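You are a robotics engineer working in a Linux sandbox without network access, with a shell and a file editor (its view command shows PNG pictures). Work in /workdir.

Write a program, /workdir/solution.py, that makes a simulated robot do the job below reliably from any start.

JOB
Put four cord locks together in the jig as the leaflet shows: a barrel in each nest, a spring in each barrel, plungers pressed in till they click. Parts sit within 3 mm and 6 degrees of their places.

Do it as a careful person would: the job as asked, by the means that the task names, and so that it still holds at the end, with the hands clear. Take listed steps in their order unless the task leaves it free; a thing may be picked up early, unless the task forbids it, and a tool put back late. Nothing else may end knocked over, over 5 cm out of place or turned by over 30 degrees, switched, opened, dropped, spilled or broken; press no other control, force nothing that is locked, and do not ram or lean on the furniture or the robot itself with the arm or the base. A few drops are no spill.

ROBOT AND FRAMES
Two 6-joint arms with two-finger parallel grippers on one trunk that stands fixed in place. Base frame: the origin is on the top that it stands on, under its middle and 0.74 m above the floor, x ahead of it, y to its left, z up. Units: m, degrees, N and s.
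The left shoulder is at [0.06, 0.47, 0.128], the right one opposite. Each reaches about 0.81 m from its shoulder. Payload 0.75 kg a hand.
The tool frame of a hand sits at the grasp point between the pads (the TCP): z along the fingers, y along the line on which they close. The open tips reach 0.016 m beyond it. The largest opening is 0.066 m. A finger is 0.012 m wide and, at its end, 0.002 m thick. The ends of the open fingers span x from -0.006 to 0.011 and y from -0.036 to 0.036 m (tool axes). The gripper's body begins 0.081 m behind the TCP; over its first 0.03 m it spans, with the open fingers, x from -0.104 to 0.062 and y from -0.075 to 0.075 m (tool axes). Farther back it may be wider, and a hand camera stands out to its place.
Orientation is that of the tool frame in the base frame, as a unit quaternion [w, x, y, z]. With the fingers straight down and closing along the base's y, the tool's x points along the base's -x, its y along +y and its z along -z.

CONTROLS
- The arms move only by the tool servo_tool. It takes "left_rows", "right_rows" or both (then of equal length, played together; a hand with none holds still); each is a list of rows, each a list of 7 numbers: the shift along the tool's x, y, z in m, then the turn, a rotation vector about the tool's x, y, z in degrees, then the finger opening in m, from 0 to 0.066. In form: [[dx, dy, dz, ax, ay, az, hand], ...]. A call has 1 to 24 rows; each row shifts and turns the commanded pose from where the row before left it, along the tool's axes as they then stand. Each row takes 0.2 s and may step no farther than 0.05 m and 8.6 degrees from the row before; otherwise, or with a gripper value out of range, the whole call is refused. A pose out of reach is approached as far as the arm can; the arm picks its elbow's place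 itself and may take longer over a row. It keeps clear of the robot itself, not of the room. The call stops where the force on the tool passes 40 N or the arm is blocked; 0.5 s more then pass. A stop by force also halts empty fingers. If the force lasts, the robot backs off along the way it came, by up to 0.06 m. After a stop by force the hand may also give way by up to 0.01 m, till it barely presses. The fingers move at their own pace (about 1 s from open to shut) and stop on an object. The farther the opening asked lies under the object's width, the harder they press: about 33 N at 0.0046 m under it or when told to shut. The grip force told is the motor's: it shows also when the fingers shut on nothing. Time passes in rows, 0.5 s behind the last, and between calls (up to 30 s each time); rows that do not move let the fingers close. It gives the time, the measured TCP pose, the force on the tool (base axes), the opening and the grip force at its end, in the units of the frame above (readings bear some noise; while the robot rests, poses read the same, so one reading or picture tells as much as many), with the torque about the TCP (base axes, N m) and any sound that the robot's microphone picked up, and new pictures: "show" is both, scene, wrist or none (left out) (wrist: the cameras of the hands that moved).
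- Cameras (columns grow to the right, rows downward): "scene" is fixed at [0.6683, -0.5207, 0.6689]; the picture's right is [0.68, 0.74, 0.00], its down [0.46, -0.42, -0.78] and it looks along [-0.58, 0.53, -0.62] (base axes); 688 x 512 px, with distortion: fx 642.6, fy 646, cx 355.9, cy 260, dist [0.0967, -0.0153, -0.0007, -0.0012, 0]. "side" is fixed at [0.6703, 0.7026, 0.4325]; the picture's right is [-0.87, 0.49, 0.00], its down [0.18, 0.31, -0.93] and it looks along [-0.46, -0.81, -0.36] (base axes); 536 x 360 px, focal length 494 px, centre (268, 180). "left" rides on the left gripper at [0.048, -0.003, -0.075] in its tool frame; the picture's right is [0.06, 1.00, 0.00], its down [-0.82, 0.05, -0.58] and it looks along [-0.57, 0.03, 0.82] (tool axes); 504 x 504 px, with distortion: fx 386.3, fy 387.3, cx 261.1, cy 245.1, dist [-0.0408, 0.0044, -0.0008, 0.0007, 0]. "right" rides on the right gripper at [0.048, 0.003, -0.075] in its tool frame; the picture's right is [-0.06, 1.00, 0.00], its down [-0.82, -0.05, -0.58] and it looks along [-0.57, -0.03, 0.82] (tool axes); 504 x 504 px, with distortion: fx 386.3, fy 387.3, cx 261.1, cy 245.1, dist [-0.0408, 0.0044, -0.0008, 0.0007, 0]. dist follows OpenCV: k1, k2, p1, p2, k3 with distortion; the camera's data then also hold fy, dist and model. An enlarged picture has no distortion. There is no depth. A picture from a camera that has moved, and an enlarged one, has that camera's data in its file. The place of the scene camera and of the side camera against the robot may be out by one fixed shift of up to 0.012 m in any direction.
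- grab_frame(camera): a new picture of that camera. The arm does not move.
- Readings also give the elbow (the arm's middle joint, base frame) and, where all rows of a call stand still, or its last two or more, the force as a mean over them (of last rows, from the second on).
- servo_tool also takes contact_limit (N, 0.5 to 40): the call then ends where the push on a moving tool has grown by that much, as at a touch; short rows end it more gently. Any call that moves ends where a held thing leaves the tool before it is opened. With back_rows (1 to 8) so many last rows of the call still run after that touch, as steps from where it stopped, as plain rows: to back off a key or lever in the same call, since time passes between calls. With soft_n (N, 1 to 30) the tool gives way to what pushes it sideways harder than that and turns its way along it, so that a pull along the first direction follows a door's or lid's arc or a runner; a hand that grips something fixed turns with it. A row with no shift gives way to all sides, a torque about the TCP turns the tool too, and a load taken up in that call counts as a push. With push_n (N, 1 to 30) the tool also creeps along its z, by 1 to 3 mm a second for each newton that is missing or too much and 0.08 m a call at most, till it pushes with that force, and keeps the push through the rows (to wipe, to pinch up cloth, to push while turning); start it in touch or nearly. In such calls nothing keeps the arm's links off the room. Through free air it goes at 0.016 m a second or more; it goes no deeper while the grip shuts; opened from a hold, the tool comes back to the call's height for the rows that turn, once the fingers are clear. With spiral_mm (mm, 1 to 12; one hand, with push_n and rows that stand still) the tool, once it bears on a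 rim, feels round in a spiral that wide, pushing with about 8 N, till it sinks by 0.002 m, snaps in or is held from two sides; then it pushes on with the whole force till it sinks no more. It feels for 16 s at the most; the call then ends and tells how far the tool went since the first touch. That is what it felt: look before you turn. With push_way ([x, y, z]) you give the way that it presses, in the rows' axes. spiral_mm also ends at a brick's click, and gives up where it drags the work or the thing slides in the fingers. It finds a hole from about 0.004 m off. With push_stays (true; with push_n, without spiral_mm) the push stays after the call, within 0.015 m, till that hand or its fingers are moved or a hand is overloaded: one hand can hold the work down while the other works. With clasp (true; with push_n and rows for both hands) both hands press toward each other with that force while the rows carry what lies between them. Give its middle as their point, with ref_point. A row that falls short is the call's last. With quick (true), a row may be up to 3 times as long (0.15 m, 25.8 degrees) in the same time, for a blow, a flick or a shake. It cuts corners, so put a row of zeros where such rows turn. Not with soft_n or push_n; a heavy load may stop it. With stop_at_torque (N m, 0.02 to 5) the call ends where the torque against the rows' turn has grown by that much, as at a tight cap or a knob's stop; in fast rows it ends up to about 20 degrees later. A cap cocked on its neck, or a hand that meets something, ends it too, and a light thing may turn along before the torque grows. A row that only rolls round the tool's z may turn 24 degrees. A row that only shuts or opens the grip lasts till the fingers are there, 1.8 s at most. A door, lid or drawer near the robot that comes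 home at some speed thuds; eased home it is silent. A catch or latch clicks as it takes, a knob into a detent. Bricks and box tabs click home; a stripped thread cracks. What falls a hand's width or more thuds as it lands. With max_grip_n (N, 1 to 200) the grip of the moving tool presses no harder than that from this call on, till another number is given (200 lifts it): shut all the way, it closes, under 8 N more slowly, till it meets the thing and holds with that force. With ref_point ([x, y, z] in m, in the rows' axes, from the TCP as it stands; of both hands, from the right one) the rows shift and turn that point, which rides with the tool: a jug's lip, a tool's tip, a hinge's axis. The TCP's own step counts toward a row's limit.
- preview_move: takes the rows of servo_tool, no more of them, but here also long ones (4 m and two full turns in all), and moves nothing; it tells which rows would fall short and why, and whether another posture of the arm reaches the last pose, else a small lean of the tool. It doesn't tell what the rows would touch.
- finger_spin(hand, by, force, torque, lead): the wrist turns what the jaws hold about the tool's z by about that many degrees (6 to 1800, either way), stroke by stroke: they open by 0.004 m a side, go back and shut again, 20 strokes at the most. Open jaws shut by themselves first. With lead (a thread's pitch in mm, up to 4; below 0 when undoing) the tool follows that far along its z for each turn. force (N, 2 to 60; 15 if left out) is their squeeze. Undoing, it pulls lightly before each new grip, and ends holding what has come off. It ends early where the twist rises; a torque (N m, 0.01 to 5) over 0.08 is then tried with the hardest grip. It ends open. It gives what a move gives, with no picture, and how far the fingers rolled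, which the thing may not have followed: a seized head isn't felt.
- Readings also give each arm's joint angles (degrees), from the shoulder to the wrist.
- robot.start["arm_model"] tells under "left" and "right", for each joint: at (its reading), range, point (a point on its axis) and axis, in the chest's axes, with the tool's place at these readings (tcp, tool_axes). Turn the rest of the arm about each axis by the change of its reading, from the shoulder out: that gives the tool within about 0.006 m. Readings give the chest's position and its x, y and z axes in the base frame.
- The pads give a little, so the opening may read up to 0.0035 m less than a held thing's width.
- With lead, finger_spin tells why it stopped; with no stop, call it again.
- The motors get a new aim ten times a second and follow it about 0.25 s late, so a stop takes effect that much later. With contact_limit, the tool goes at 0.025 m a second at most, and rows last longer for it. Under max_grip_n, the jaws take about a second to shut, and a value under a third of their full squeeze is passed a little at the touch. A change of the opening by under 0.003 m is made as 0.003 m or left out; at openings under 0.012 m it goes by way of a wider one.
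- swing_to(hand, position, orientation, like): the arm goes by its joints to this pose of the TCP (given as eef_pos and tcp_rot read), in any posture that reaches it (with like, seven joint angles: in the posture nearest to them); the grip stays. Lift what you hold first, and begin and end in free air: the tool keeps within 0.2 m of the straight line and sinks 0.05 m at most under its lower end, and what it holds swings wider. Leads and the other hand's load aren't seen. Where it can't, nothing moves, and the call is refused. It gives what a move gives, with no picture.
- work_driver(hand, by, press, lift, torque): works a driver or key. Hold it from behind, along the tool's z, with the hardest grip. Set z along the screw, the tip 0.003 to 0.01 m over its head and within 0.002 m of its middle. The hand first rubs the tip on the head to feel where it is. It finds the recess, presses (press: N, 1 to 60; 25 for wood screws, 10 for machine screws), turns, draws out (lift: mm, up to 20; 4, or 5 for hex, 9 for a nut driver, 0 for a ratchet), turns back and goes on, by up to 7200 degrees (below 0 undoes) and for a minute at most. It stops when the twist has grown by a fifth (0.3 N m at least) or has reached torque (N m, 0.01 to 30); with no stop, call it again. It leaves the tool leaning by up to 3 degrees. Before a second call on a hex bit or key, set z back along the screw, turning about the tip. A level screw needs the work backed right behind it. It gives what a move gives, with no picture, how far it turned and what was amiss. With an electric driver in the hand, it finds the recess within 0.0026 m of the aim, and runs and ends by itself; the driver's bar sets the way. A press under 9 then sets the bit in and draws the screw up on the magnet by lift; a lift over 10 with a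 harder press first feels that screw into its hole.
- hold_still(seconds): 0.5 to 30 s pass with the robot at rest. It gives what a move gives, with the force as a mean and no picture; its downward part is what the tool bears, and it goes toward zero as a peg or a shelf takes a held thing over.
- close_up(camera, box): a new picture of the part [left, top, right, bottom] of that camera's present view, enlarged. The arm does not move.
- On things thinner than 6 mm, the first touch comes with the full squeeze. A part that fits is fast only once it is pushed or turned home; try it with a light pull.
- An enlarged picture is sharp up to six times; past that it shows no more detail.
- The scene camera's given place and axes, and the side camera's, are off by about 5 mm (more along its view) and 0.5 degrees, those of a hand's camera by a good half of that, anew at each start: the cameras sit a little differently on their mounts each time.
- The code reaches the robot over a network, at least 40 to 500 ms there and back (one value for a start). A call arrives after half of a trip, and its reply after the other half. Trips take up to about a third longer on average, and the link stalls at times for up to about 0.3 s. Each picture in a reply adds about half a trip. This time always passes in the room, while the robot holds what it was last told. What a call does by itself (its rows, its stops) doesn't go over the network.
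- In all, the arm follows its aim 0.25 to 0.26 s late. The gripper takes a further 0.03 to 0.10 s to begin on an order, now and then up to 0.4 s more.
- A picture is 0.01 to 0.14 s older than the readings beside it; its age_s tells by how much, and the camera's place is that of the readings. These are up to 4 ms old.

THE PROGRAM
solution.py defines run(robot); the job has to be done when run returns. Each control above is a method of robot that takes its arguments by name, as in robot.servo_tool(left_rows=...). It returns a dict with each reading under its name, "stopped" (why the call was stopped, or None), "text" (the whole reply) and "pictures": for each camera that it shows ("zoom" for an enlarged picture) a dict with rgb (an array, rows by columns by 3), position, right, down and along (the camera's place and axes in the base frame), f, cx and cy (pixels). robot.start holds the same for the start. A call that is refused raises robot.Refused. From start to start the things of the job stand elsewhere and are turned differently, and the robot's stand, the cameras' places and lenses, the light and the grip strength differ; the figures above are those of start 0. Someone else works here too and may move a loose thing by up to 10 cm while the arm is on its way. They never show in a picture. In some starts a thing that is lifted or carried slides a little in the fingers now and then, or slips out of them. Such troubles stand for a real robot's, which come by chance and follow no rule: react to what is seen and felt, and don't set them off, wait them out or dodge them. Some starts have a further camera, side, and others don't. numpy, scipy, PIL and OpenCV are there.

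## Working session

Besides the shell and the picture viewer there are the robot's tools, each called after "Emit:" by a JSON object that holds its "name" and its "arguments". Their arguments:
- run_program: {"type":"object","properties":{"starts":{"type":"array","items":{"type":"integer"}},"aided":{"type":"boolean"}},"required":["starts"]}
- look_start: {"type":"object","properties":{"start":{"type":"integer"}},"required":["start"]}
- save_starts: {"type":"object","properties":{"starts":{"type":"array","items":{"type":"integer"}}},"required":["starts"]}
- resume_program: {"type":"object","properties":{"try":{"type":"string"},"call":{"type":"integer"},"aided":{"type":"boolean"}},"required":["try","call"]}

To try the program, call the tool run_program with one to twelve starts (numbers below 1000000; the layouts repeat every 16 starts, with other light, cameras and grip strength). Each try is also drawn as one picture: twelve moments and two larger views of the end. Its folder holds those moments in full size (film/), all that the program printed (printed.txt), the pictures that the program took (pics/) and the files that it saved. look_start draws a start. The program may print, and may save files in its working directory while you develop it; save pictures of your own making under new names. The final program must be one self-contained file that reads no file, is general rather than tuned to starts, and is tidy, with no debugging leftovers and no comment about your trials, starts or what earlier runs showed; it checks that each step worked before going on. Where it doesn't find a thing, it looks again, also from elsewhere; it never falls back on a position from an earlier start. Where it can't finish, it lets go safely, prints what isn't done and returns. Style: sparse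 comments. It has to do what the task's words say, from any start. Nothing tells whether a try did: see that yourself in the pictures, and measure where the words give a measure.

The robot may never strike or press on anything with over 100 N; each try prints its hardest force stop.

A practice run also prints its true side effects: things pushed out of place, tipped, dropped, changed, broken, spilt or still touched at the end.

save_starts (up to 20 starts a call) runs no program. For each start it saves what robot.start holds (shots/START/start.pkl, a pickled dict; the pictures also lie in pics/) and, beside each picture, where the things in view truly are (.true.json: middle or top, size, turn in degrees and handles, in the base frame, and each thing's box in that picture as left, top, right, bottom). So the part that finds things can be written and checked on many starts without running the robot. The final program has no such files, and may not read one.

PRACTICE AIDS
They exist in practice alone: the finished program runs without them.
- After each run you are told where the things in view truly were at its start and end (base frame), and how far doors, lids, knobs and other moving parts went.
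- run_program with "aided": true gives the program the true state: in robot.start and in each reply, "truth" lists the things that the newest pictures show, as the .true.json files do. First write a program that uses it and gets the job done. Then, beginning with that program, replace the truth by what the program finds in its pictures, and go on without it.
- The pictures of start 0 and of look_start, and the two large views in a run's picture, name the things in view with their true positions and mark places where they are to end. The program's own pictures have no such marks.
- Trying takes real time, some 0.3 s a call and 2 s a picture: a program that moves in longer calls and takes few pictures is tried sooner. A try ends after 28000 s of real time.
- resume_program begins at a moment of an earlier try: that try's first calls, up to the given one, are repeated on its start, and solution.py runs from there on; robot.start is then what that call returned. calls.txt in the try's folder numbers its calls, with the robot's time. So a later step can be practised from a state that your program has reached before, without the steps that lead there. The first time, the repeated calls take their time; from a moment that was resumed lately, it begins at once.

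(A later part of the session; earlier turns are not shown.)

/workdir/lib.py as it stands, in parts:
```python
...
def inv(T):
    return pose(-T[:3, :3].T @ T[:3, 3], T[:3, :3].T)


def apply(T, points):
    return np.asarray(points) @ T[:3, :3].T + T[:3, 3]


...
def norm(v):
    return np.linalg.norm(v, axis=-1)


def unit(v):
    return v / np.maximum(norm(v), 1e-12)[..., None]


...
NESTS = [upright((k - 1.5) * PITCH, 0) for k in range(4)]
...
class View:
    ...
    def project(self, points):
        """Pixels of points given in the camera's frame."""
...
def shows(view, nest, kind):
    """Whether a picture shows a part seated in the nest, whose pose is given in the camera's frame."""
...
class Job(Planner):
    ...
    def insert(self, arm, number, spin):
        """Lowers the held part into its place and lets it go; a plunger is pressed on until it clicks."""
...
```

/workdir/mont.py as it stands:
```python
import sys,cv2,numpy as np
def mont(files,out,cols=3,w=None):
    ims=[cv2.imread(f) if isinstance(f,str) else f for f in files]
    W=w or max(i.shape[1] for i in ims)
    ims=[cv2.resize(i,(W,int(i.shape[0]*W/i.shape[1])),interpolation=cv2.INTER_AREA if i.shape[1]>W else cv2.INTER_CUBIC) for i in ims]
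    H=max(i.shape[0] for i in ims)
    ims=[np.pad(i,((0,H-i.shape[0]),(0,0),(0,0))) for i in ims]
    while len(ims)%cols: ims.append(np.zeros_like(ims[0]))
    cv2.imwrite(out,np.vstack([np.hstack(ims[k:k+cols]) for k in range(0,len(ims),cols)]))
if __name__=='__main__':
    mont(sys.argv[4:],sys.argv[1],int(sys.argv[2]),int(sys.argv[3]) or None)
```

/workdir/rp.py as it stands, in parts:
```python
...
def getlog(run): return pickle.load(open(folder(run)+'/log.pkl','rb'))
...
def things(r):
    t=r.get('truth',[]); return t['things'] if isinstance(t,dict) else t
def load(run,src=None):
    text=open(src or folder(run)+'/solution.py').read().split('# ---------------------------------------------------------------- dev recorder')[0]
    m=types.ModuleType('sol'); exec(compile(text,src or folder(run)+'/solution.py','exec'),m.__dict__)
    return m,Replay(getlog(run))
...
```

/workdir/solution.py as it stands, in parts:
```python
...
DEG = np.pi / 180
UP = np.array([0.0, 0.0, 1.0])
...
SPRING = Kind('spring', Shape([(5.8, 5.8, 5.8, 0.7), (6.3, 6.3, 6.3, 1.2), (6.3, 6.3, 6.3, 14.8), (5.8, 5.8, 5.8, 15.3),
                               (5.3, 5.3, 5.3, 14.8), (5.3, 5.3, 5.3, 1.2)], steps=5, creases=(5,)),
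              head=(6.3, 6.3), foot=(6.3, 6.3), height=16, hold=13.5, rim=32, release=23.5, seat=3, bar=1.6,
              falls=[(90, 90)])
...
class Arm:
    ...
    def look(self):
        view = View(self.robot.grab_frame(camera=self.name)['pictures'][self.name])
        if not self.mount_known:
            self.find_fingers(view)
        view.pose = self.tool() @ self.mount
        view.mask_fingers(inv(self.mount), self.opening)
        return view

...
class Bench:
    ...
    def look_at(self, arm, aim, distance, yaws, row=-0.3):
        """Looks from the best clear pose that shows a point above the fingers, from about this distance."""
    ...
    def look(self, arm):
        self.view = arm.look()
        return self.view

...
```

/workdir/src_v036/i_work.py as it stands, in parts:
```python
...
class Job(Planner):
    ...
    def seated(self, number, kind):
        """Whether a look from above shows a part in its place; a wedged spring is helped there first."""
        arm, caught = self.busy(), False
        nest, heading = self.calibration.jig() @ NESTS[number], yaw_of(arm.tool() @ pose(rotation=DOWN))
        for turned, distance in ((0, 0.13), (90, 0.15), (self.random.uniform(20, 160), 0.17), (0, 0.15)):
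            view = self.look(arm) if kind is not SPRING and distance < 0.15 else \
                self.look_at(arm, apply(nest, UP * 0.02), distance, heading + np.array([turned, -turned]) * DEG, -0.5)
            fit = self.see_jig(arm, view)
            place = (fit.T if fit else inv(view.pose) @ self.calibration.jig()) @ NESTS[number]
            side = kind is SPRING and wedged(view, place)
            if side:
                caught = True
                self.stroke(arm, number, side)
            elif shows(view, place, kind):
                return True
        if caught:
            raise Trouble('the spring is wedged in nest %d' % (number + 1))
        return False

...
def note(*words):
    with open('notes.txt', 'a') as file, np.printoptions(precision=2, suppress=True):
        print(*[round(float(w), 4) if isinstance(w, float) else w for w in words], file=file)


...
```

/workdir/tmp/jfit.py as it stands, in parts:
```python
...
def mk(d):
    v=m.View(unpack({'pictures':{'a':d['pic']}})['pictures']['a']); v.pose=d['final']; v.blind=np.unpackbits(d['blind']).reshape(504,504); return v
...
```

View /workdir/tmp/o.png

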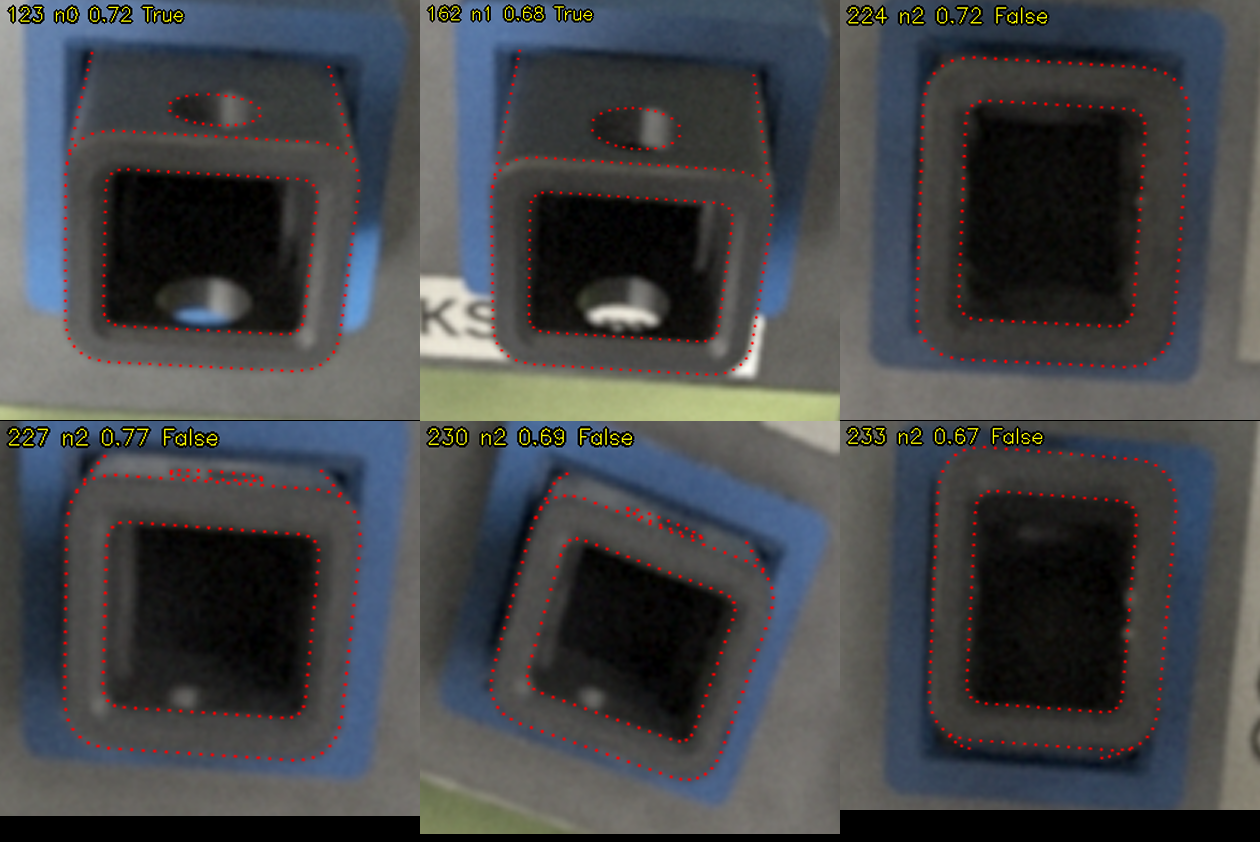

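```bash
cd /workdir && for r in 017 018 023 027 035 036; do for d in runs/${r}_*; do [ -f $d/notes.txt ] && grep -hE "TROUBLE|lost|GONE|set down" $d/notes.txt | sed -E 's/\[.*//' | sort | uniq -c | sed "s|^|$(basename $d) |"; done; done | cut -c1-120; cat tmp/hist.py tmp/loose.py
```

```text
017_start12       1 TROUBLE stopped in row 5 (left hand): the force on the tool passed its limit at 42 N (the readings a
017_start16       1 TROUBLE stopped in row 5 (right hand): the force on the tool passed its limit at 40 N (the readings 
017_start16       1 TROUBLE stopped in row 5 (right hand): the force on the tool passed its limit at 45 N (the readings 
017_start16       1 TROUBLE stopped in row 6 (right hand): the force on the tool passed its limit at 46 N (the readings 
017_start16       1 TROUBLE stopped in row 6 (right hand): the force on the tool passed its limit at 48 N (the readings 
017_start17       1 TROUBLE the barrel is not where it was seen
017_start21       1 TROUBLE the barrel is not where it was seen
017_start24       1 TROUBLE the grip missed the plunger
017_start24       1 TROUBLE the plunger is not where it was seen
017_start25       1 TROUBLE the barrel did not go in
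017_start25       1 TROUBLE the barrel is not where it was seen
017_start27       1 TROUBLE the barrel is not where it was seen
017_start28       1 set down barrel 
017_start36       1 set down barrel 
017_start6       2 TROUBLE the jig is not seen
018_start19       1 TROUBLE the plunger did not go in
018_start23       1 TROUBLE the barrel did not go in
018_start23       1 TROUBLE the plunger is not where it was seen
018_start26       1 TROUBLE the jig is not seen
018_start33       1 TROUBLE the spring is not where it was seen
018_start33       1 TROUBLE the spring sits too deep in the hand
018_start33       1 set down spring 
018_start34       1 TROUBLE the barrel did not go in
018_start34       1 TROUBLE the barrel is not where it was seen
018_start50       1 TROUBLE the grip missed the spring
018_start50       1 TROUBLE the jig is not seen
018_start50       1 TROUBLE the plunger did not go in
018_start50       1 TROUBLE the spring is not where it was seen
023_start32       1 TROUBLE the barrel did not go in
023_start38       3 TROUBLE the jig was not found
023_start39       1 set down barrel 
023_start40       2 TROUBLE the jig is not seen
023_start41       1 TROUBLE the barrel is not where it was seen
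023_start43       1 TROUBLE the spring sits too deep in the hand
023_start43       1 set down spring 
023_start44       1 TROUBLE no room to take the barrel
023_start44       1 TROUBLE the barrel did not go in
023_start44       1 TROUBLE the plunger did not go in
027_start1000       1 TROUBLE the plunger is not where it was seen
027_start1023       2 TROUBLE no clear way for the right arm
027_start1023       3 TROUBLE the spring did not go in
027_start1023       1 set down spring 
027_start1025       2 TROUBLE the jig is not seen
027_start1025       1 TROUBLE the plunger did not go in
027_start1025       1 set down plunger 
027_start1030       1 TROUBLE the barrel is not where it was seen
027_start1033      18 TROUBLE the plunger did not go in
027_start1033       6 set down plunger 
027_start1050       1 TROUBLE no clear way for the right arm
027_start1052       1 TROUBLE the plunger did not go in
027_start38       1 GONE plunger 3
027_start38       3 TROUBLE the hand did not get over the plunger
027_start38       3 TROUBLE the plunger did not go in
027_start38      21 set down plunger 
035_start1005       1 GONE barrel 2
035_start1005       1 GONE plunger 2
035_start1005       1 GONE spring 2
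035_start1006       1 GONE barrel 1
035_start1006       1 GONE plunger 1
035_start1006       1 GONE spring 1
035_start1011       1 set down plunger 
035_start1016       1 TROUBLE the plunger is not where it was seen
035_start1019       1 TROUBLE the barrel is not where it was seen
035_start1025       1 TROUBLE the barrel is not where it was seen
035_start55       1 TROUBLE the plunger is not where it was seen
036_start1006       1 TROUBLE the grip missed the spring
036_start1006       1 TROUBLE the spring is not where it was seen
036_start1059       1 TROUBLE the grip missed the spring
036_start1059       1 TROUBLE the spring is not where it was seen
036_start55       1 TROUBLE the barrel is not where it was seen
036_start55       1 set down barrel 
036_start8       1 GONE barrel 2
036_start8       1 TROUBLE the barrel did not go in
from rp import *
import sys
log=getlog(sys.argv[1]); name=sys.argv[2]; x,y=float(sys.argv[3]),float(sys.argv[4]); last=None
for n,(c,k,r) in enumerate(log):
    if isinstance(r,str): continue
    for t in things(r):
        if name in t['name'] and np.hypot(t['centre'][0]-x,t['centre'][1]-y)<0.02:
            s=(tuple(np.round(np.array(t['centre'])*1000,1).tolist()),t['yaw'])
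            if s!=last: print(n,c,s,{a:b for a,b in t.items() if a not in('name','centre','yaw','box','boxes')}); last=s
from rp import *
import sys
# loose, not-held parts whose pose changes
for run in sys.argv[1:]:
    log=getlog(run); known=[]
    for n,(nm,k,r) in enumerate(log):
        if isinstance(r,str): continue
        if 'left_eef_pos' in r: last=r
        for t in things(r):
            if 'cord lock' not in t['name'] and 'spring' not in t['name']: continue
            c=np.array(t['centre'])*1000
            held=any(np.linalg.norm(np.array(last[h+'_eef_pos'])*1000-c)<40 and 0.005<last[h+'_opening']<0.0235 for h in ('left','right'))
            if held or (abs(c[0]-125)<5 and -80<c[1]<130 and c[2]>19): continue
            if not any(nm2==t['name'] and np.linalg.norm(c2-c)<2.5 for nm2,c2 in known):
                known.append((t['name'],c))
                if n>60: print(run,n,t['name'],c,t.get('yaw'),t.get('tilt'))
print(t)
```

```bash
cd /workdir && for s in 1006 1059; do grep -n -B7 -A8 "grip missed" runs/036_start$s/notes.txt | grep -v "  lower" | cut -c1-160; ./py tmp/loose.py 036_start$s; done; for d in runs/037_* runs/034_*; do echo $d $(wc -l < $d/calls.txt) $(tail -1 $d/calls.txt | cut -c1-60); done
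```

```text
201-grip spring right 0.0 0.0126 16.0101 [ 1.02  0.22 -2.38 -0.32  0.48  0.02]
202:TROUBLE the grip missed the spring
203-   jig right 22 0.7901 228 7
204-   wedge -1 0.028271317
205-   ring 0.015186667
206-   jig right 23 0.769 678 7
207-   wedge -1 0.03992653
208-   ring 0.03250134
209-   jig right 24 0.79 429 7
210-   wedge 1 0.03958702
036_start1006 370 steel spring [  50. -210.    8.] 83.0 0
036_start1006 371 steel spring [  45. -205.    8.] 83.0 0
{'name': 'cord lock plunger', 'centre': [0.126, -0.018, 0.043], 'size': [0.021, 0.018, 0.028], 'yaw': 91.0, 'tilt': 0, 'foot_top_z': [0.029, 0.057]}
185-grip spring right 0.0 0.0126 0.1926 [-1.89 -0.06  0.06  0.16 -0.28  0.07]
186:TROUBLE the grip missed the spring
187-   jig right 20 0.7124 646 6
188-   wedge -1 0.05486846
189-   ring 0.02069807
190-   jig right 21 0.682 846 6
191-   wedge -1 0.062355876
192-   ring 0.03853321
193-   jig right 22 0.6886 454 6
194-   wedge -1 0.035838485
036_start1059 328 steel spring [  89. -240.    8.] 63.0 0
036_start1059 329 steel spring [ 106. -267.    8.] 60.0 0
{'name': 'cord lock plunger', 'centre': [0.126, 0.094, 0.043], 'size': [0.021, 0.018, 0.028], 'yaw': 90.0, 'tilt': 0, 'foot_top_z': [0.029, 0.057]}
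runs/037_start56 657 657 826.6 s servo_tool
runs/037_start57 644 644 1102.5 s servo_tool
runs/037_start58 591 591 775.1 s servo_tool
runs/037_start59 595 595 789.6 s servo_tool
runs/037_start60 606 606 781.2 s servo_tool
runs/037_start61 620 620 966.3 s servo_tool
runs/037_start62 654 654 869.9 s servo_tool
runs/037_start63 612 612 767.3 s servo_tool
runs/037_start66 686 686 1040.0 s servo_tool
runs/037_start68 638 638 953.9 s servo_tool
runs/034_start45 599 599 938.6 s servo_tool
runs/034_start46 612 612 1008.6 s servo_tool
runs/034_start47 609 609 930.6 s servo_tool
runs/034_start48 630 630 1018.7 s servo_tool
runs/034_start49 618 618 881.9 s servo_tool
runs/034_start51 634 634 811.1 s servo_tool
runs/034_start52 641 641 1055.3 s servo_tool
runs/034_start53 616 616 759.7 s servo_tool
runs/034_start54 606 606 752.4 s servo_tool
runs/034_start55 600 600 805.9 s servo_tool
```

```bash
cd /workdir && cat > tmp/mv.py <<'EOF'
from rp import *
import sys
run,lo,hi,name=sys.argv[1],int(sys.argv[2]),int(sys.argv[3]),sys.argv[4]
log=getlog(run); last=None
for n,(c,k,r) in enumerate(log):
    if isinstance(r,str): continue
    if 'left_eef_pos' in r: last=r
    if lo<=n<=hi:
        print(n,c,np.round(np.array(last['right_eef_pos'])*1000),round(last['right_opening']*1000,1),[tuple(int(x) for x in np.round(np.array(t['centre'])*1000)) for t in things(r) if name in t['name']], 'PIC' if r.get('pictures') else '')
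EOF
./py tmp/mv.py 036_start1006 352 374 spring; ./py tmp/mv.py 036_start1059 312 332 spring
```

```text
352 servo_tool [125. -14.  70.] 11.3 [(126, -18, 50), (127, 38, 21), (126, 94, 21), (91, -251, 8)] 
353 servo_tool [125. -14.  66.] 11.3 [(126, -19, 46), (127, 38, 21), (126, 94, 21), (91, -251, 8)] 
354 servo_tool [125. -14.  64.] 11.3 [(127, -18, 44), (127, 38, 21), (126, 94, 21), (91, -251, 8)] 
355 servo_tool [125. -12.  63.] 11.3 [(126, -17, 43), (127, 38, 21), (126, 94, 21), (91, -251, 8)] 
356 servo_tool [125. -12.  63.] 11.3 [(126, -17, 43), (127, 38, 21), (126, 94, 21), (91, -251, 8)] 
357 servo_tool [125. -12.  63.] 24.4 [(126, -18, 21), (127, 38, 21), (126, 94, 21), (91, -251, 8)] 
358 servo_tool [124. -12.  63.] 0.0 [(126, -18, 21), (127, 38, 21), (126, 94, 21), (91, -251, 8)] 
359 preview_move [124. -12.  63.] 0.0 [(126, -18, 21), (127, 38, 21), (126, 94, 21), (91, -251, 8)] 
360 servo_tool [125. -12.  88.] 0.0 [(126, -18, 21), (127, 38, 21), (126, 94, 21), (91, -251, 8)] 
361 preview_move [125. -12.  88.] 0.0 [(126, -18, 21), (127, 38, 21), (126, 94, 21), (91, -251, 8)] 
362 servo_tool [153. -14.  82.] 0.0 [(126, -18, 21), (127, 38, 21), (126, 94, 21), (91, -251, 8)] 
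363 grab_frame [153. -14.  82.] 0.0 [(126, -18, 21), (127, 38, 21), (126, 94, 21), (91, -251, 8)] PIC
364 servo_tool [153. -14.  82.] 25.0 [(126, -18, 21), (127, 38, 21), (126, 94, 21), (91, -251, 8)] 
365 preview_move [153. -14.  82.] 25.0 [(126, -18, 21), (127, 38, 21), (126, 94, 21), (91, -251, 8)] 
366 servo_tool [  81. -233.   75.] 25.0 [(126, -18, 21), (127, 38, 21), (126, 94, 21), (91, -251, 8)] 
367 grab_frame [  81. -233.   75.] 25.0 [(126, -18, 21), (127, 38, 21), (126, 94, 21), (91, -251, 8)] PIC
368 preview_move [  81. -233.   75.] 25.0 [(126, -18, 21), (127, 38, 21), (126, 94, 21), (91, -251, 8)] 
369 servo_tool [  83. -235.   60.] 25.0 [(126, -18, 21), (127, 38, 21), (126, 94, 21), (91, -251, 8)] 
370 servo_tool [  83. -236.   56.] 25.0 [(126, -18, 21), (127, 38, 21), (126, 94, 21), (50, -210, 8)] 
371 servo_tool [  86. -239.   52.] 25.0 [(126, -18, 21), (127, 38, 21), (126, 94, 21), (45, -205, 8)] 
372 servo_tool [  86. -239.   48.] 25.0 [(126, -18, 21), (127, 38, 21), (126, 94, 21), (45, -205, 8)] 
373 servo_tool [  86. -241.   44.] 25.0 [(126, -18, 21), (127, 38, 21), (126, 94, 21), (45, -205, 8)] 
374 servo_tool [  86. -240.   41.] 25.0 [(126, -18, 21), (127, 38, 21), (126, 94, 21), (45, -205, 8)] 
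312 servo_tool [124.  39.  63.] 11.1 [(58, -191, 8), (126, 95, 21), (-34, -255, 8), (126, 37, 44)] 
313 servo_tool [124.  39.  62.] 11.1 [(58, -191, 8), (126, 95, 21), (-34, -255, 8), (126, 38, 42)] 
314 servo_tool [124.  38.  61.] 11.1 [(58, -191, 8), (126, 95, 21), (-34, -255, 8), (126, 37, 41)] 
315 servo_tool [124.  39.  61.] 24.1 [(58, -191, 8), (126, 95, 21), (-34, -255, 8), (126, 38, 21)] 
316 servo_tool [124.  39.  61.] 0.0 [(58, -191, 8), (126, 95, 21), (-34, -255, 8), (126, 38, 21)] 
317 preview_move [124.  39.  61.] 0.0 [(58, -191, 8), (126, 95, 21), (-34, -255, 8), (126, 38, 21)] 
318 servo_tool [124.  40.  89.] 0.0 [(58, -191, 8), (126, 95, 21), (-34, -255, 8), (126, 38, 21)] 
319 preview_move [124.  40.  89.] 0.0 [(58, -191, 8), (126, 95, 21), (-34, -255, 8), (126, 38, 21)] 
320 servo_tool [157.  38.  79.] 0.0 [(58, -191, 8), (126, 95, 21), (-34, -255, 8), (126, 38, 21)] 
321 grab_frame [157.  38.  79.] 0.0 [(58, -191, 8), (126, 95, 21), (-34, -255, 8), (126, 38, 21)] PIC
322 servo_tool [157.  38.  80.] 25.0 [(58, -191, 8), (126, 95, 21), (-34, -255, 8), (126, 38, 21)] 
323 preview_move [157.  38.  80.] 25.0 [(58, -191, 8), (126, 95, 21), (-34, -255, 8), (126, 38, 21)] 
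324 servo_tool [  53. -187.   77.] 25.0 [(58, -191, 8), (126, 95, 21), (-34, -255, 8), (126, 38, 21)] 
325 grab_frame [  53. -187.   77.] 25.0 [(58, -191, 8), (126, 95, 21), (-34, -255, 8), (126, 38, 21)] PIC
326 preview_move [  53. -187.   77.] 25.0 [(58, -191, 8), (126, 95, 21), (-34, -255, 8), (126, 38, 21)] 
327 servo_tool [  53. -188.   61.] 25.0 [(58, -191, 8), (126, 95, 21), (-34, -255, 8), (126, 38, 21)] 
328 servo_tool [  53. -188.   56.] 25.0 [(89, -240, 8), (126, 95, 21), (-34, -255, 8), (126, 38, 21)] 
329 servo_tool [  53. -187.   53.] 25.0 [(106, -267, 8), (126, 95, 21), (-34, -255, 8), (126, 38, 21)] 
330 servo_tool [  53. -188.   48.] 25.0 [(106, -267, 8), (126, 95, 21), (-34, -255, 8), (126, 38, 21)] 
331 servo_tool [  52. -187.   44.] 25.0 [(106, -267, 8), (126, 95, 21), (-34, -255, 8), (126, 38, 21)] 
332 servo_tool [  51. -187.   40.] 25.0 [(106, -267, 8), (126, 95, 21), (-34, -255, 8), (126, 38, 21)] 
```

```bash
cd /workdir && ls tmp/vs4 && cat tmp/jfit.py | head -30 && cat > tmp/sl.py <<'EOF'
from rp import *
import glob,warnings; warnings.simplefilter('ignore')
sys.path.insert(0,'tmp'); from jfit import *
m.note=lambda *a:None
rows=[]
for f in sorted(glob.glob('tmp/vs4/*.pkl')):
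    for d in pickle.load(open(f,'rb')):
        if d['T'] is None or d['load']: continue
        v=None
        for k in range(4):
            T=d['T']@m.NESTS[k]
            if m.norm(T[:3,3])>0.22 or 'plunger' in d['filled'][k]: continue
            v=v or mk(d)
            px=v.project(m.apply(T,[[0,0,0.016]]))[0]
            if not (60<px[0]<444 and 40<px[1]<200): continue
            slant=np.degrees(np.arccos(m.unit(m.inv(T)[:3,3]-m.UP*0.02)[2]))
            rows.append((slant,'barrel' in d['filled'][k],bool(m.shows(v,T,m.BARREL)),m.norm(T[:3,3])))
R=np.array(rows)
for lo,hi in ((0,6),(6,10),(10,14),(14,17),(17,21),(21,26),(26,35),(35,60)):
    s=R[(R[:,0]>=lo)&(R[:,0]<hi)]
    print(lo,hi,'filled %d pass %d | empty %d pass %d'%((s[:,1]==1).sum(),s[s[:,1]==1,2].sum(),(s[:,1]==0).sum(),s[s[:,1]==0,2].sum()))
EOF
./py tmp/sl.py
```

```text
035_start1005.pkl
035_start1006.pkl
035_start1011.pkl
035_start1016.pkl
035_start1019.pkl
035_start1025.pkl
035_start1046.pkl
035_start1049.pkl
035_start1055.pkl
035_start55.pkl
036_start8.pkl
from rp import *
import lib as m
m.note=lambda *a:None
K={k.name:k for k in m.KINDS}
def mk(d):
    v=m.View(unpack({'pictures':{'a':d['pic']}})['pictures']['a']); v.pose=d['final']; v.blind=np.unpackbits(d['blind']).reshape(504,504); return v
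def grp(d): return [(m.NEST,n) for n in m.NESTS]+[(K[k].shape,m.shifted(n,m.UP*K[k].seat)) for n,f in zip(m.NESTS,d['filled']) for k in f if k!='spring']
def oth(d): return [(K[d['load'][0]].shape,d['load'][1])] if d['load'] else []
if __name__=='__main__':
    rng=np.random.default_rng(0); out=[]
    for run in sys.argv[1:]:
        S=pickle.load(open('tmp/vs4/035_start%s.pkl'%run,'rb'))
        for d in S:
            if d['sight']<3 or d['by'] not in('seated','see_nest') or sum(map(len,d['filled']))<4 or rng.random()>0.55: continue
            v=mk(d); g=grp(d); sp=m.spread_of(10,3)
            f=m.search(v,g,[d['exp']],sp,oth(d),30)
            if not f: continue
            spot=m.NESTS[d['number']][:3,3]+m.UP*0.03
            wrong=[]
            for _ in range(8):
                w=m.Fit(v,g,f.T@m.untwist(rng.normal(size=6)*m.spread_of(4,2)),sp,oth(d))
                wrong.append((m.norm(m.apply(w.T,spot)-m.apply(f.T,spot))*1e3,w.support))
            out.append((run,d['arm'],sum(map(len,d['filled'])),f.support,f.count,m.norm(m.apply(d['exp'],spot)-m.apply(f.T,spot))*1e3,wrong))
    pickle.dump(out,open('tmp/jfit_%s.pkl'%sys.argv[1],'wb'))
0 6 filled 5 pass 0 | empty 1 pass 0
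6 10 filled 39 pass 36 | empty 3 pass 0
10 14 filled 0 pass 0 | empty 0 pass 0
14 17 filled 2 pass 2 | empty 5 pass 0
17 21 filled 15 pass 15 | empty 53 pass 0
21 26 filled 36 pass 36 | empty 27 pass 0
26 35 filled 46 pass 44 | empty 34 pass 0
35 60 filled 12 pass 12 | empty 7 pass 0
```

```bash
cd /workdir && cat build.sh inj2.py && python3 - <<'EOF'
p='src/i_work.py'; s=open(p).read()
old='''        for turned, distance in ((0, 0.13), (90, 0.15), (self.random.uniform(20, 160), 0.17), (0, 0.15)):
            view = self.look(arm) if kind is not SPRING and distance < 0.15 else \\
                self.look_at(arm, apply(nest, UP * 0.02), distance, heading + np.array([turned, -turned]) * DEG, -0.5)
'''
new='''        # A spring shows only from straight above, the other parts best aslant.
        row = -0.5 if kind is SPRING else -0.27
        for turned, distance in ((0, 0.13), (90, 0.15), (self.random.uniform(20, 160), 0.17), (0, 0.15)):
            view = self.look(arm) if kind is not SPRING and distance < 0.15 else \\
                self.look_at(arm, apply(nest, UP * 0.02), distance, heading + np.array([turned, -turned]) * DEG, row)
'''
assert old in s
s=s.replace(old,new).replace('"""Whether a look from above shows a part in its place;','"""Whether a close look shows a part in its place;')
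open(p,'w').write(s)
EOF
cat > inj3.py <<'EOF'


_shows, _seated, _looks = shows, Job.seated, [0]


def shows(view, nest, kind):
    _looks[0] += 1
    result = _shows(view, nest, kind)
    note('SHOWS', kind.name, _looks[0], bool(result), np.arccos(unit(inv(nest)[:3, 3] - UP * 0.02)[2]) / DEG)
    return result and (kind is SPRING or _looks[0] > 1)


def _counted(self, number, kind):
    _looks[0] = 0
    return _seated(self, number, kind)


Job.seated = _counted
EOF
./build.sh inj3.py; tail -30 solution.py | head -12
```

```text
#!/bin/bash
# ./build.sh        -> dev solution.py (with recorder and dev.py extras) and lib.py ; ./build.sh final -> clean solution.py
cat src/[a-z]_*.py > lib.py
if [ "$1" = final ]; then python3 strip.py; else cat lib.py $1 rec.py > solution.py; fi
python3 -m py_compile solution.py && wc -l lib.py


_centre = Arm.centre
def centre(self, T, way):
    self.n_inj = getattr(self, 'n_inj', 0) + 1
    _centre(self, shifted(T, way * 2.6 * MM * (1 if self.n_inj % 2 else -1)), way)
Arm.centre = centre
1814 lib.py

def _counted(self, number, kind):
    _looks[0] = 0
    return _seated(self, number, kind)


Job.seated = _counted


# ---------------------------------------------------------------- dev recorder (not in the final file)
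import pickle, traceback
_run = run
```

Emit:
{"name": "run_program", "arguments": {"starts": [8,1006,1005,1025,1033,1023], "aided": true}}

```text
start 8: the program ran to its end; ended at 411 s after 299 calls; force stops 0; side effects: none; picture: runs/038_start8/film.png
truly, at the start (base frame, m): cord lock barrel middle [0.032, 0.321, 0.016], turned -99.0 degrees; steel spring middle [0.184, 0.283, 0.008], turned -55.0 degrees; cord lock barrel middle [-0.012, 0.21, 0.016], turned -88.0 degrees; steel spring middle [0.041, 0.164, 0.008], turned -73.0 degrees; cord lock barrel middle [0.134, 0.342, 0.016], turned -96.0 degrees; steel spring middle [0.184, 0.352, 0.008], turned -72.0 degrees; cord lock barrel middle [0.033, 0.117, 0.016], turned -51.0 degrees; steel spring middle [0.147, 0.283, 0.008], turned -55.0 degrees; cord lock plunger middle [0.063, -0.162, 0.014], turned -115.0 degrees; cord lock plunger middle [0.022, -0.23, 0.014], turned -77.0 degrees; cord lock plunger middle [0.112, -0.181, 0.014], turned -89.0 degrees; cord lock plunger middle [0.2, -0.129, 0.014], turned -62.0 degrees; shock cord reel middle [0.5, -0.43, 0.043], turned 30.0 degrees; shock cord reel middle [0.52, -0.31, 0.043], turned 154.0 degrees
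truly, at the end (base frame, m): cord lock barrel middle [0.032, 0.321, 0.016], turned -99.0 degrees; steel spring middle [0.184, 0.283, 0.008], turned -55.0 degrees; cord lock barrel middle [0.124, 0.012, 0.026], turned 90.0 degrees; steel spring middle [0.041, 0.164, 0.008], turned -73.0 degrees; cord lock barrel middle [0.134, 0.342, 0.016], turned -96.0 degrees; steel spring middle [0.184, 0.352, 0.008], turned -72.0 degrees; cord lock barrel middle [0.124, -0.044, 0.026], turned 90.0 degrees; steel spring middle [0.147, 0.283, 0.008], turned -55.0 degrees; cord lock plunger middle [0.063, -0.162, 0.014], turned -115.0 degrees; cord lock plunger middle [0.022, -0.23, 0.014], turned -77.0 degrees; cord lock plunger middle [0.112, -0.181, 0.014], turned -89.0 degrees; cord lock plunger middle [0.2, -0.129, 0.014], turned -62.0 degrees; shock cord reel middle [0.5, -0.43, 0.043], turned 30.0 degrees; shock cord reel middle [0.52, -0.31, 0.043], turned 154.0 degrees; leaflet middle [0.385, 0.064, 0.133], turned -83.0 degrees
Stopped: no barrel could be put into nest 3
Not done: the barrel in nest 3, the barrel in nest 4, the spring in nest 1, the spring in nest 2, the spring in nest 3, the spring in nest 4, the plunger in nest 1, the plunger in nest 2, the plunger in nest 3, the plunger in nest 4

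start 1006: the program ran to its end; ended at 951 s after 652 calls; force stops 0; side effects: none; picture: runs/038_start1006/film.png
truly, at the start (base frame, m): cord lock barrel middle [0.199, -0.107, 0.016], turned 91.0 degrees; steel spring middle [-0.02, -0.238, 0.008], turned 105.0 degrees; cord lock barrel middle [0.301, -0.146, 0.016], turned 110.0 degrees; steel spring middle [0.014, -0.109, 0.008], turned 91.0 degrees; cord lock barrel middle [0.138, -0.232, 0.016], turned 110.0 degrees; steel spring middle [0.055, -0.111, 0.008], turned 79.0 degrees; cord lock barrel middle [0.186, -0.199, 0.016], turned 61.0 degrees; steel spring middle [0.091, -0.251, 0.008], turned 85.0 degrees; cord lock plunger middle [0.052, 0.124, 0.014], turned 111.0 degrees; cord lock plunger middle [0.143, 0.314, 0.014], turned 105.0 degrees; cord lock plunger middle [0.014, 0.079, 0.014], turned 111.0 degrees; cord lock plunger middle [0.21, 0.212, 0.014], turned 123.0 degrees
truly, at the end (base frame, m): cord lock barrel middle [0.126, 0.094, 0.026], turned 90.0 degrees; cord lock barrel middle [0.126, 0.038, 0.026], turned -90.0 degrees; steel spring middle [0.127, 0.038, 0.021], turned 169.0 degrees; cord lock barrel middle [0.126, -0.074, 0.026], turned 90.0 degrees; steel spring middle [0.126, 0.093, 0.021], turned 91.0 degrees; cord lock barrel middle [0.126, -0.018, 0.026], turned -90.0 degrees; cord lock plunger middle [0.126, -0.074, 0.043], turned 89.0 degrees; cord lock plunger middle [0.126, 0.094, 0.043], turned 90.0 degrees; cord lock plunger middle [0.126, 0.038, 0.043], turned -90.0 degrees; cord lock plunger middle [0.126, -0.018, 0.043], turned -89.0 degrees
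All four cord locks are put together.

start 1005: the program ran to its end; ended at 928 s after 619 calls; force stops 0; side effects: none; picture: runs/038_start1005/film.png
truly, at the start (base frame, m): cord lock barrel middle [0.284, -0.167, 0.016], turned 82.0 degrees; steel spring middle [-0.017, -0.203, 0.008], turned 123.0 degrees; cord lock barrel middle [0.206, -0.136, 0.016], turned 75.0 degrees; steel spring middle [0.159, -0.175, 0.008], turned 55.0 degrees; cord lock barrel middle [0.182, -0.263, 0.016], turned 99.0 degrees; steel spring middle [0.122, -0.286, 0.008], turned 114.0 degrees; cord lock barrel middle [0.228, -0.182, 0.016], turned 111.0 degrees; steel spring middle [0.034, -0.211, 0.008], turned 58.0 degrees; cord lock plunger middle [0.062, 0.15, 0.014], turned 106.0 degrees; cord lock plunger middle [0.172, 0.279, 0.014], turned 111.0 degrees; cord lock plunger middle [0.231, 0.133, 0.014], turned 74.0 degrees; cord lock plunger middle [0.191, 0.145, 0.014], turned 88.0 degrees
truly, at the end (base frame, m): cord lock barrel middle [0.126, 0.094, 0.026], turned 90.0 degrees; steel spring middle [0.126, 0.039, 0.021], turned -121.0 degrees; cord lock barrel middle [0.126, 0.038, 0.026], turned -90.0 degrees; cord lock barrel middle [0.126, -0.074, 0.026], turned 90.0 degrees; cord lock barrel middle [0.126, -0.018, 0.026], turned 90.0 degrees; steel spring middle [0.126, -0.017, 0.021], turned 150.0 degrees; cord lock plunger middle [0.126, 0.038, 0.043], turned 90.0 degrees; cord lock plunger middle [0.126, 0.094, 0.043], turned 92.0 degrees; cord lock plunger middle [0.126, -0.018, 0.043], turned -89.0 degrees; cord lock plunger middle [0.126, -0.074, 0.043], turned 90.0 degrees
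All four cord locks are put together.

start 1025: the program ran to its end; ended at 901 s after 647 calls; force stops 0; side effects: none; picture: runs/038_start1025/film.png
truly, at the start (base frame, m): cord lock barrel middle [-0.001, 0.338, 0.016], turned -119.0 degrees; steel spring middle [0.056, 0.329, 0.008], turned -99.0 degrees; cord lock barrel middle [-0.018, 0.244, 0.016], turned -91.0 degrees; steel spring middle [0.253, 0.102, 0.008], turned -75.0 degrees; cord lock barrel middle [0.031, 0.188, 0.016], turned -95.0 degrees; steel spring middle [0.208, 0.333, 0.008], turned -79.0 degrees; cord lock barrel middle [0.086, 0.277, 0.016], turned -112.0 degrees; steel spring middle [0.264, 0.177, 0.008], turned -97.0 degrees; cord lock plunger middle [-0.002, -0.17, 0.014], turned -114.0 degrees; cord lock plunger middle [0.178, -0.098, 0.014], turned -92.0 degrees; cord lock plunger middle [0.276, -0.145, 0.014], turned -88.0 degrees; cord lock plunger middle [0.041, -0.09, 0.014], turned -58.0 degrees; shock cord reel middle [0.5, -0.43, 0.043], turned 30.0 degrees; shock cord reel middle [0.52, -0.31, 0.043], turned 154.0 degrees; leaflet middle [0.447, 0.153, 0.133], turned -79.0 degrees
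truly, at the end (base frame, m): cord lock barrel middle [0.124, 0.124, 0.026], turned -90.0 degrees; cord lock barrel middle [0.124, 0.068, 0.026], turned -90.0 degrees; cord lock barrel middle [0.124, -0.044, 0.026], turned 90.0 degrees; steel spring middle [0.124, 0.069, 0.021], turned 8.0 degrees; cord lock barrel middle [0.124, 0.012, 0.026], turned -90.0 degrees; cord lock plunger middle [0.124, 0.068, 0.043], turned 89.0 degrees; cord lock plunger middle [0.124, 0.124, 0.043], turned -91.0 degrees; cord lock plunger middle [0.124, 0.012, 0.043], turned -90.0 degrees; cord lock plunger middle [0.124, -0.044, 0.043], turned -91.0 degrees; shock cord reel middle [0.5, -0.43, 0.043], turned 30.0 degrees; shock cord reel middle [0.52, -0.31, 0.043], turned 154.0 degrees; leaflet middle [0.447, 0.153, 0.133], turned -79.0 degrees
All four cord locks are put together.

start 1033: the program ran to its end; ended at 823 s after 686 calls; force stops 0; side effects: none; picture: runs/038_start1033/film.png
truly, at the start (base frame, m): cord lock barrel middle [0.124, 0.342, 0.016], turned -75.0 degrees; steel spring middle [0.097, 0.279, 0.008], turned -114.0 degrees; cord lock barrel middle [-0.023, 0.133, 0.016], turned -82.0 degrees; steel spring middle [0.261, 0.195, 0.008], turned -126.0 degrees; cord lock barrel middle [-0.001, 0.204, 0.016], turned -69.0 degrees; steel spring middle [0.263, 0.303, 0.008], turned -53.0 degrees; cord lock barrel middle [0.028, 0.114, 0.016], turned -50.0 degrees; steel spring middle [0.207, 0.105, 0.008], turned -77.0 degrees; cord lock plunger middle [0.193, -0.171, 0.014], turned -69.0 degrees; cord lock plunger middle [0.078, -0.235, 0.014], turned -114.0 degrees; cord lock plunger middle [0.022, -0.116, 0.014], turned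 -104.0 degrees; cord lock plunger middle [0.154, -0.266, 0.014], turned -63.0 degrees; shock cord reel middle [0.5, -0.43, 0.043], turned 30.0 degrees; shock cord reel middle [0.52, -0.31, 0.043], turned 154.0 degrees
truly, at the end (base frame, m): cord lock barrel middle [0.124, 0.124, 0.026], turned -90.0 degrees; cord lock barrel middle [0.124, 0.012, 0.026], turned -90.0 degrees; cord lock barrel middle [0.124, -0.044, 0.026], turned 90.0 degrees; steel spring middle [0.125, 0.124, 0.021], turned 16.0 degrees; cord lock barrel middle [0.124, 0.068, 0.026], turned -90.0 degrees; cord lock plunger middle [0.124, 0.124, 0.043], turned -91.0 degrees; cord lock plunger middle [0.124, 0.012, 0.043], turned 89.0 degrees; cord lock plunger middle [0.124, -0.044, 0.043], turned -90.0 degrees; cord lock plunger middle [0.124, 0.068, 0.043], turned 89.0 degrees; shock cord reel middle [0.5, -0.43, 0.043], turned 30.0 degrees; shock cord reel middle [0.52, -0.31, 0.043], turned 154.0 degrees
All four cord locks are put together.

start 1023: the program ran to its end; ended at 802 s after 630 calls; force stops 0; side effects: none; picture: runs/038_start1023/film.png
truly, at the start (base frame, m): cord lock barrel middle [0.284, -0.261, 0.016], turned 104.0 degrees; steel spring middle [0.137, -0.277, 0.008], turned 125.0 degrees; cord lock barrel middle [0.207, -0.089, 0.016], turned 60.0 degrees; steel spring middle [0.097, -0.229, 0.008], turned 98.0 degrees; cord lock barrel middle [0.284, -0.184, 0.016], turned 47.0 degrees; steel spring middle [0.005, -0.285, 0.008], turned 60.0 degrees; cord lock barrel middle [0.257, -0.087, 0.016], turned 61.0 degrees; steel spring middle [-0.02, -0.206, 0.008], turned 92.0 degrees; cord lock plunger middle [0.046, 0.094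, 0.014], turned 115.0 degrees; cord lock plunger middle [0.2, 0.293, 0.014], turned 121.0 degrees; cord lock plunger middle [0.191, 0.198, 0.014], turned 71.0 degrees; cord lock plunger middle [0.146, 0.19, 0.014], turned 100.0 degrees
truly, at the end (base frame, m): cord lock barrel middle [0.126, -0.074, 0.026], turned 90.0 degrees; steel spring middle [0.126, -0.017, 0.021], turned 36.0 degrees; cord lock barrel middle [0.126, 0.094, 0.026], turned 90.0 degrees; steel spring middle [0.126, 0.039, 0.021], turned -159.0 degrees; cord lock barrel middle [0.126, -0.018, 0.026], turned -90.0 degrees; cord lock barrel middle [0.126, 0.038, 0.026], turned -90.0 degrees; steel spring middle [0.126, 0.093, 0.021], turned 6.0 degrees; cord lock plunger middle [0.126, -0.074, 0.043], turned 89.0 degrees; cord lock plunger middle [0.126, 0.094, 0.043], turned 91.0 degrees; cord lock plunger middle [0.126, -0.018, 0.043], turned -89.0 degrees; cord lock plunger middle [0.126, 0.038, 0.043], turned 91.0 degrees
All four cord locks are put together.
```

```bash
cd /workdir; grep -v "  lower" runs/038_start8/notes.txt | tail -n +22 | cut -c1-130 | head -120
```

```text
grip barrel left 0.0232 0.024 0.8011 [-1.59 -0.6  -0.4   0.01 -0.04 -0.11]
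   load 0.8034 0.8034 [-0.4  -0.21 -0.05  0.02 -0.66  0.23]
   jig left 10 0.8219 341 0
insert barrel left 0 0.3318 0.5 7.6678 0.6593 56.3654
   jig left 11 0.7064 519 1
   seated barrel 0.7268 170
SHOWS barrel 1 True 22.0218
   jig left 12 0.6709 300 1
   seated barrel 0.6042 120
SHOWS barrel 2 True 20.6336
fill barrel 1 [ 8.61 11.33]
grip barrel left 0.0232 0.024 7.7799 [ 0.06 -0.28 -0.51 -0.15  0.18  0.37]
   load 0.7217 0.7217 [ 0.09 -0.1  -0.37 -0.13  0.17  0.5 ]
   jig left 13 0.6756 688 1
insert barrel left 1 0.9364 0.5 7.0958 8.4985 73.7945
   jig left 14 0.6438 871 2
   seated barrel 0.6944 174
SHOWS barrel 1 True 28.6923
   jig left 15 0.668 489 2
   seated barrel 0.6132 123
SHOWS barrel 2 True 19.9247
fill barrel 2 [17.2]
TROUBLE the barrel is not where it was seen
fill barrel 2 [7.93]
TROUBLE no room to take the barrel
fill barrel 2 [9.65  inf]
TROUBLE no room to take the barrel
fill barrel 2 [8.28  inf]
TROUBLE no room to take the barrel
fill barrel 2 [8.43  inf]
TROUBLE no room to take the barrel
   jig left 16 None None 2
   seated barrel 0.0 0
SHOWS barrel 1 False 61.4163
   jig left 16 0.7391 589 2
   seated barrel 0.331 142
SHOWS barrel 2 False 20.0452
   jig left 17 0.7418 695 2
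   seated barrel 0.2921 123
SHOWS barrel 3 False 19.9745
   jig left 18 0.7669 352 2
   seated barrel 0.2573 136
SHOWS barrel 4 False 20.0124
fill barrel 2 [8.55  inf]
TROUBLE no room to take the barrel
fill barrel 2 [8.35  inf]
TROUBLE no room to take the barrel
fill barrel 2 [8.14  inf]
TROUBLE no room to take the barrel
fill barrel 2 [8.19  inf]
TROUBLE no room to take the barrel
fill barrel 2 [8.21  inf]
TROUBLE no room to take the barrel
fill barrel 2 [8.22  inf]
TROUBLE no room to take the barrel
   jig left 19 None None 2
   seated barrel 0.0 0
SHOWS barrel 1 False 61.5688
   jig left 19 0.7426 594 2
   seated barrel 0.2978 139
SHOWS barrel 2 False 19.8577
   jig left 20 0.795 422 2
   seated barrel 0.4761 118
SHOWS barrel 3 False 20.0089
   jig left 21 0.7552 350 2
   seated barrel 0.2634 137
SHOWS barrel 4 False 19.4299
fill barrel 2 [8.36  inf]
TROUBLE no room to take the barrel
fill barrel 2 [8.18  inf]
TROUBLE no room to take the barrel
fill barrel 2 [8.2 inf]
TROUBLE no room to take the barrel
fill barrel 2 [8.46  inf]
TROUBLE no room to take the barrel
fill barrel 2 [8.42  inf]
TROUBLE no room to take the barrel
fill barrel 2 [8.34  inf]
TROUBLE no room to take the barrel
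   jig left 22 None None 2
   seated barrel 0.0 0
SHOWS barrel 1 False 61.596
   jig left 22 0.7373 579 2
   seated barrel 0.3201 139
SHOWS barrel 2 False 20.1987
   jig left 23 0.7382 693 2
   seated barrel 0.3358 124
SHOWS barrel 3 False 20.0622
   jig left 24 0.7634 370 2
   seated barrel 0.2615 135
SHOWS barrel 4 False 20.4321
fill barrel 2 [8.65  inf]
TROUBLE no room to take the barrel
fill barrel 2 [8.4 inf]
TROUBLE no room to take the barrel
fill barrel 2 [8.52  inf]
TROUBLE no room to take the barrel
fill barrel 2 [8.56  inf]
TROUBLE no room to take the barrel
fill barrel 2 [8.51  inf]
TROUBLE no room to take the barrel
fill barrel 2 [8.33  inf]
TROUBLE no room to take the barrel
   jig left 25 None None 2
   seated barrel 0.0 0
SHOWS barrel 1 False 61.5292
   jig left 25 0.752 595 2
   seated barrel 0.3112 136
SHOWS barrel 2 False 20.1152
   jig left 26 0.7364 680 2
   seated barrel 0.3229 124
SHOWS barrel 3 False 20.0727
   jig left 27 0.7632 355 2
   seated barrel 0.2592 136
SHOWS barrel 4 False 19.8606
fill barrel 2 [8.56  inf]
TROUBLE no room to take the barrel
```

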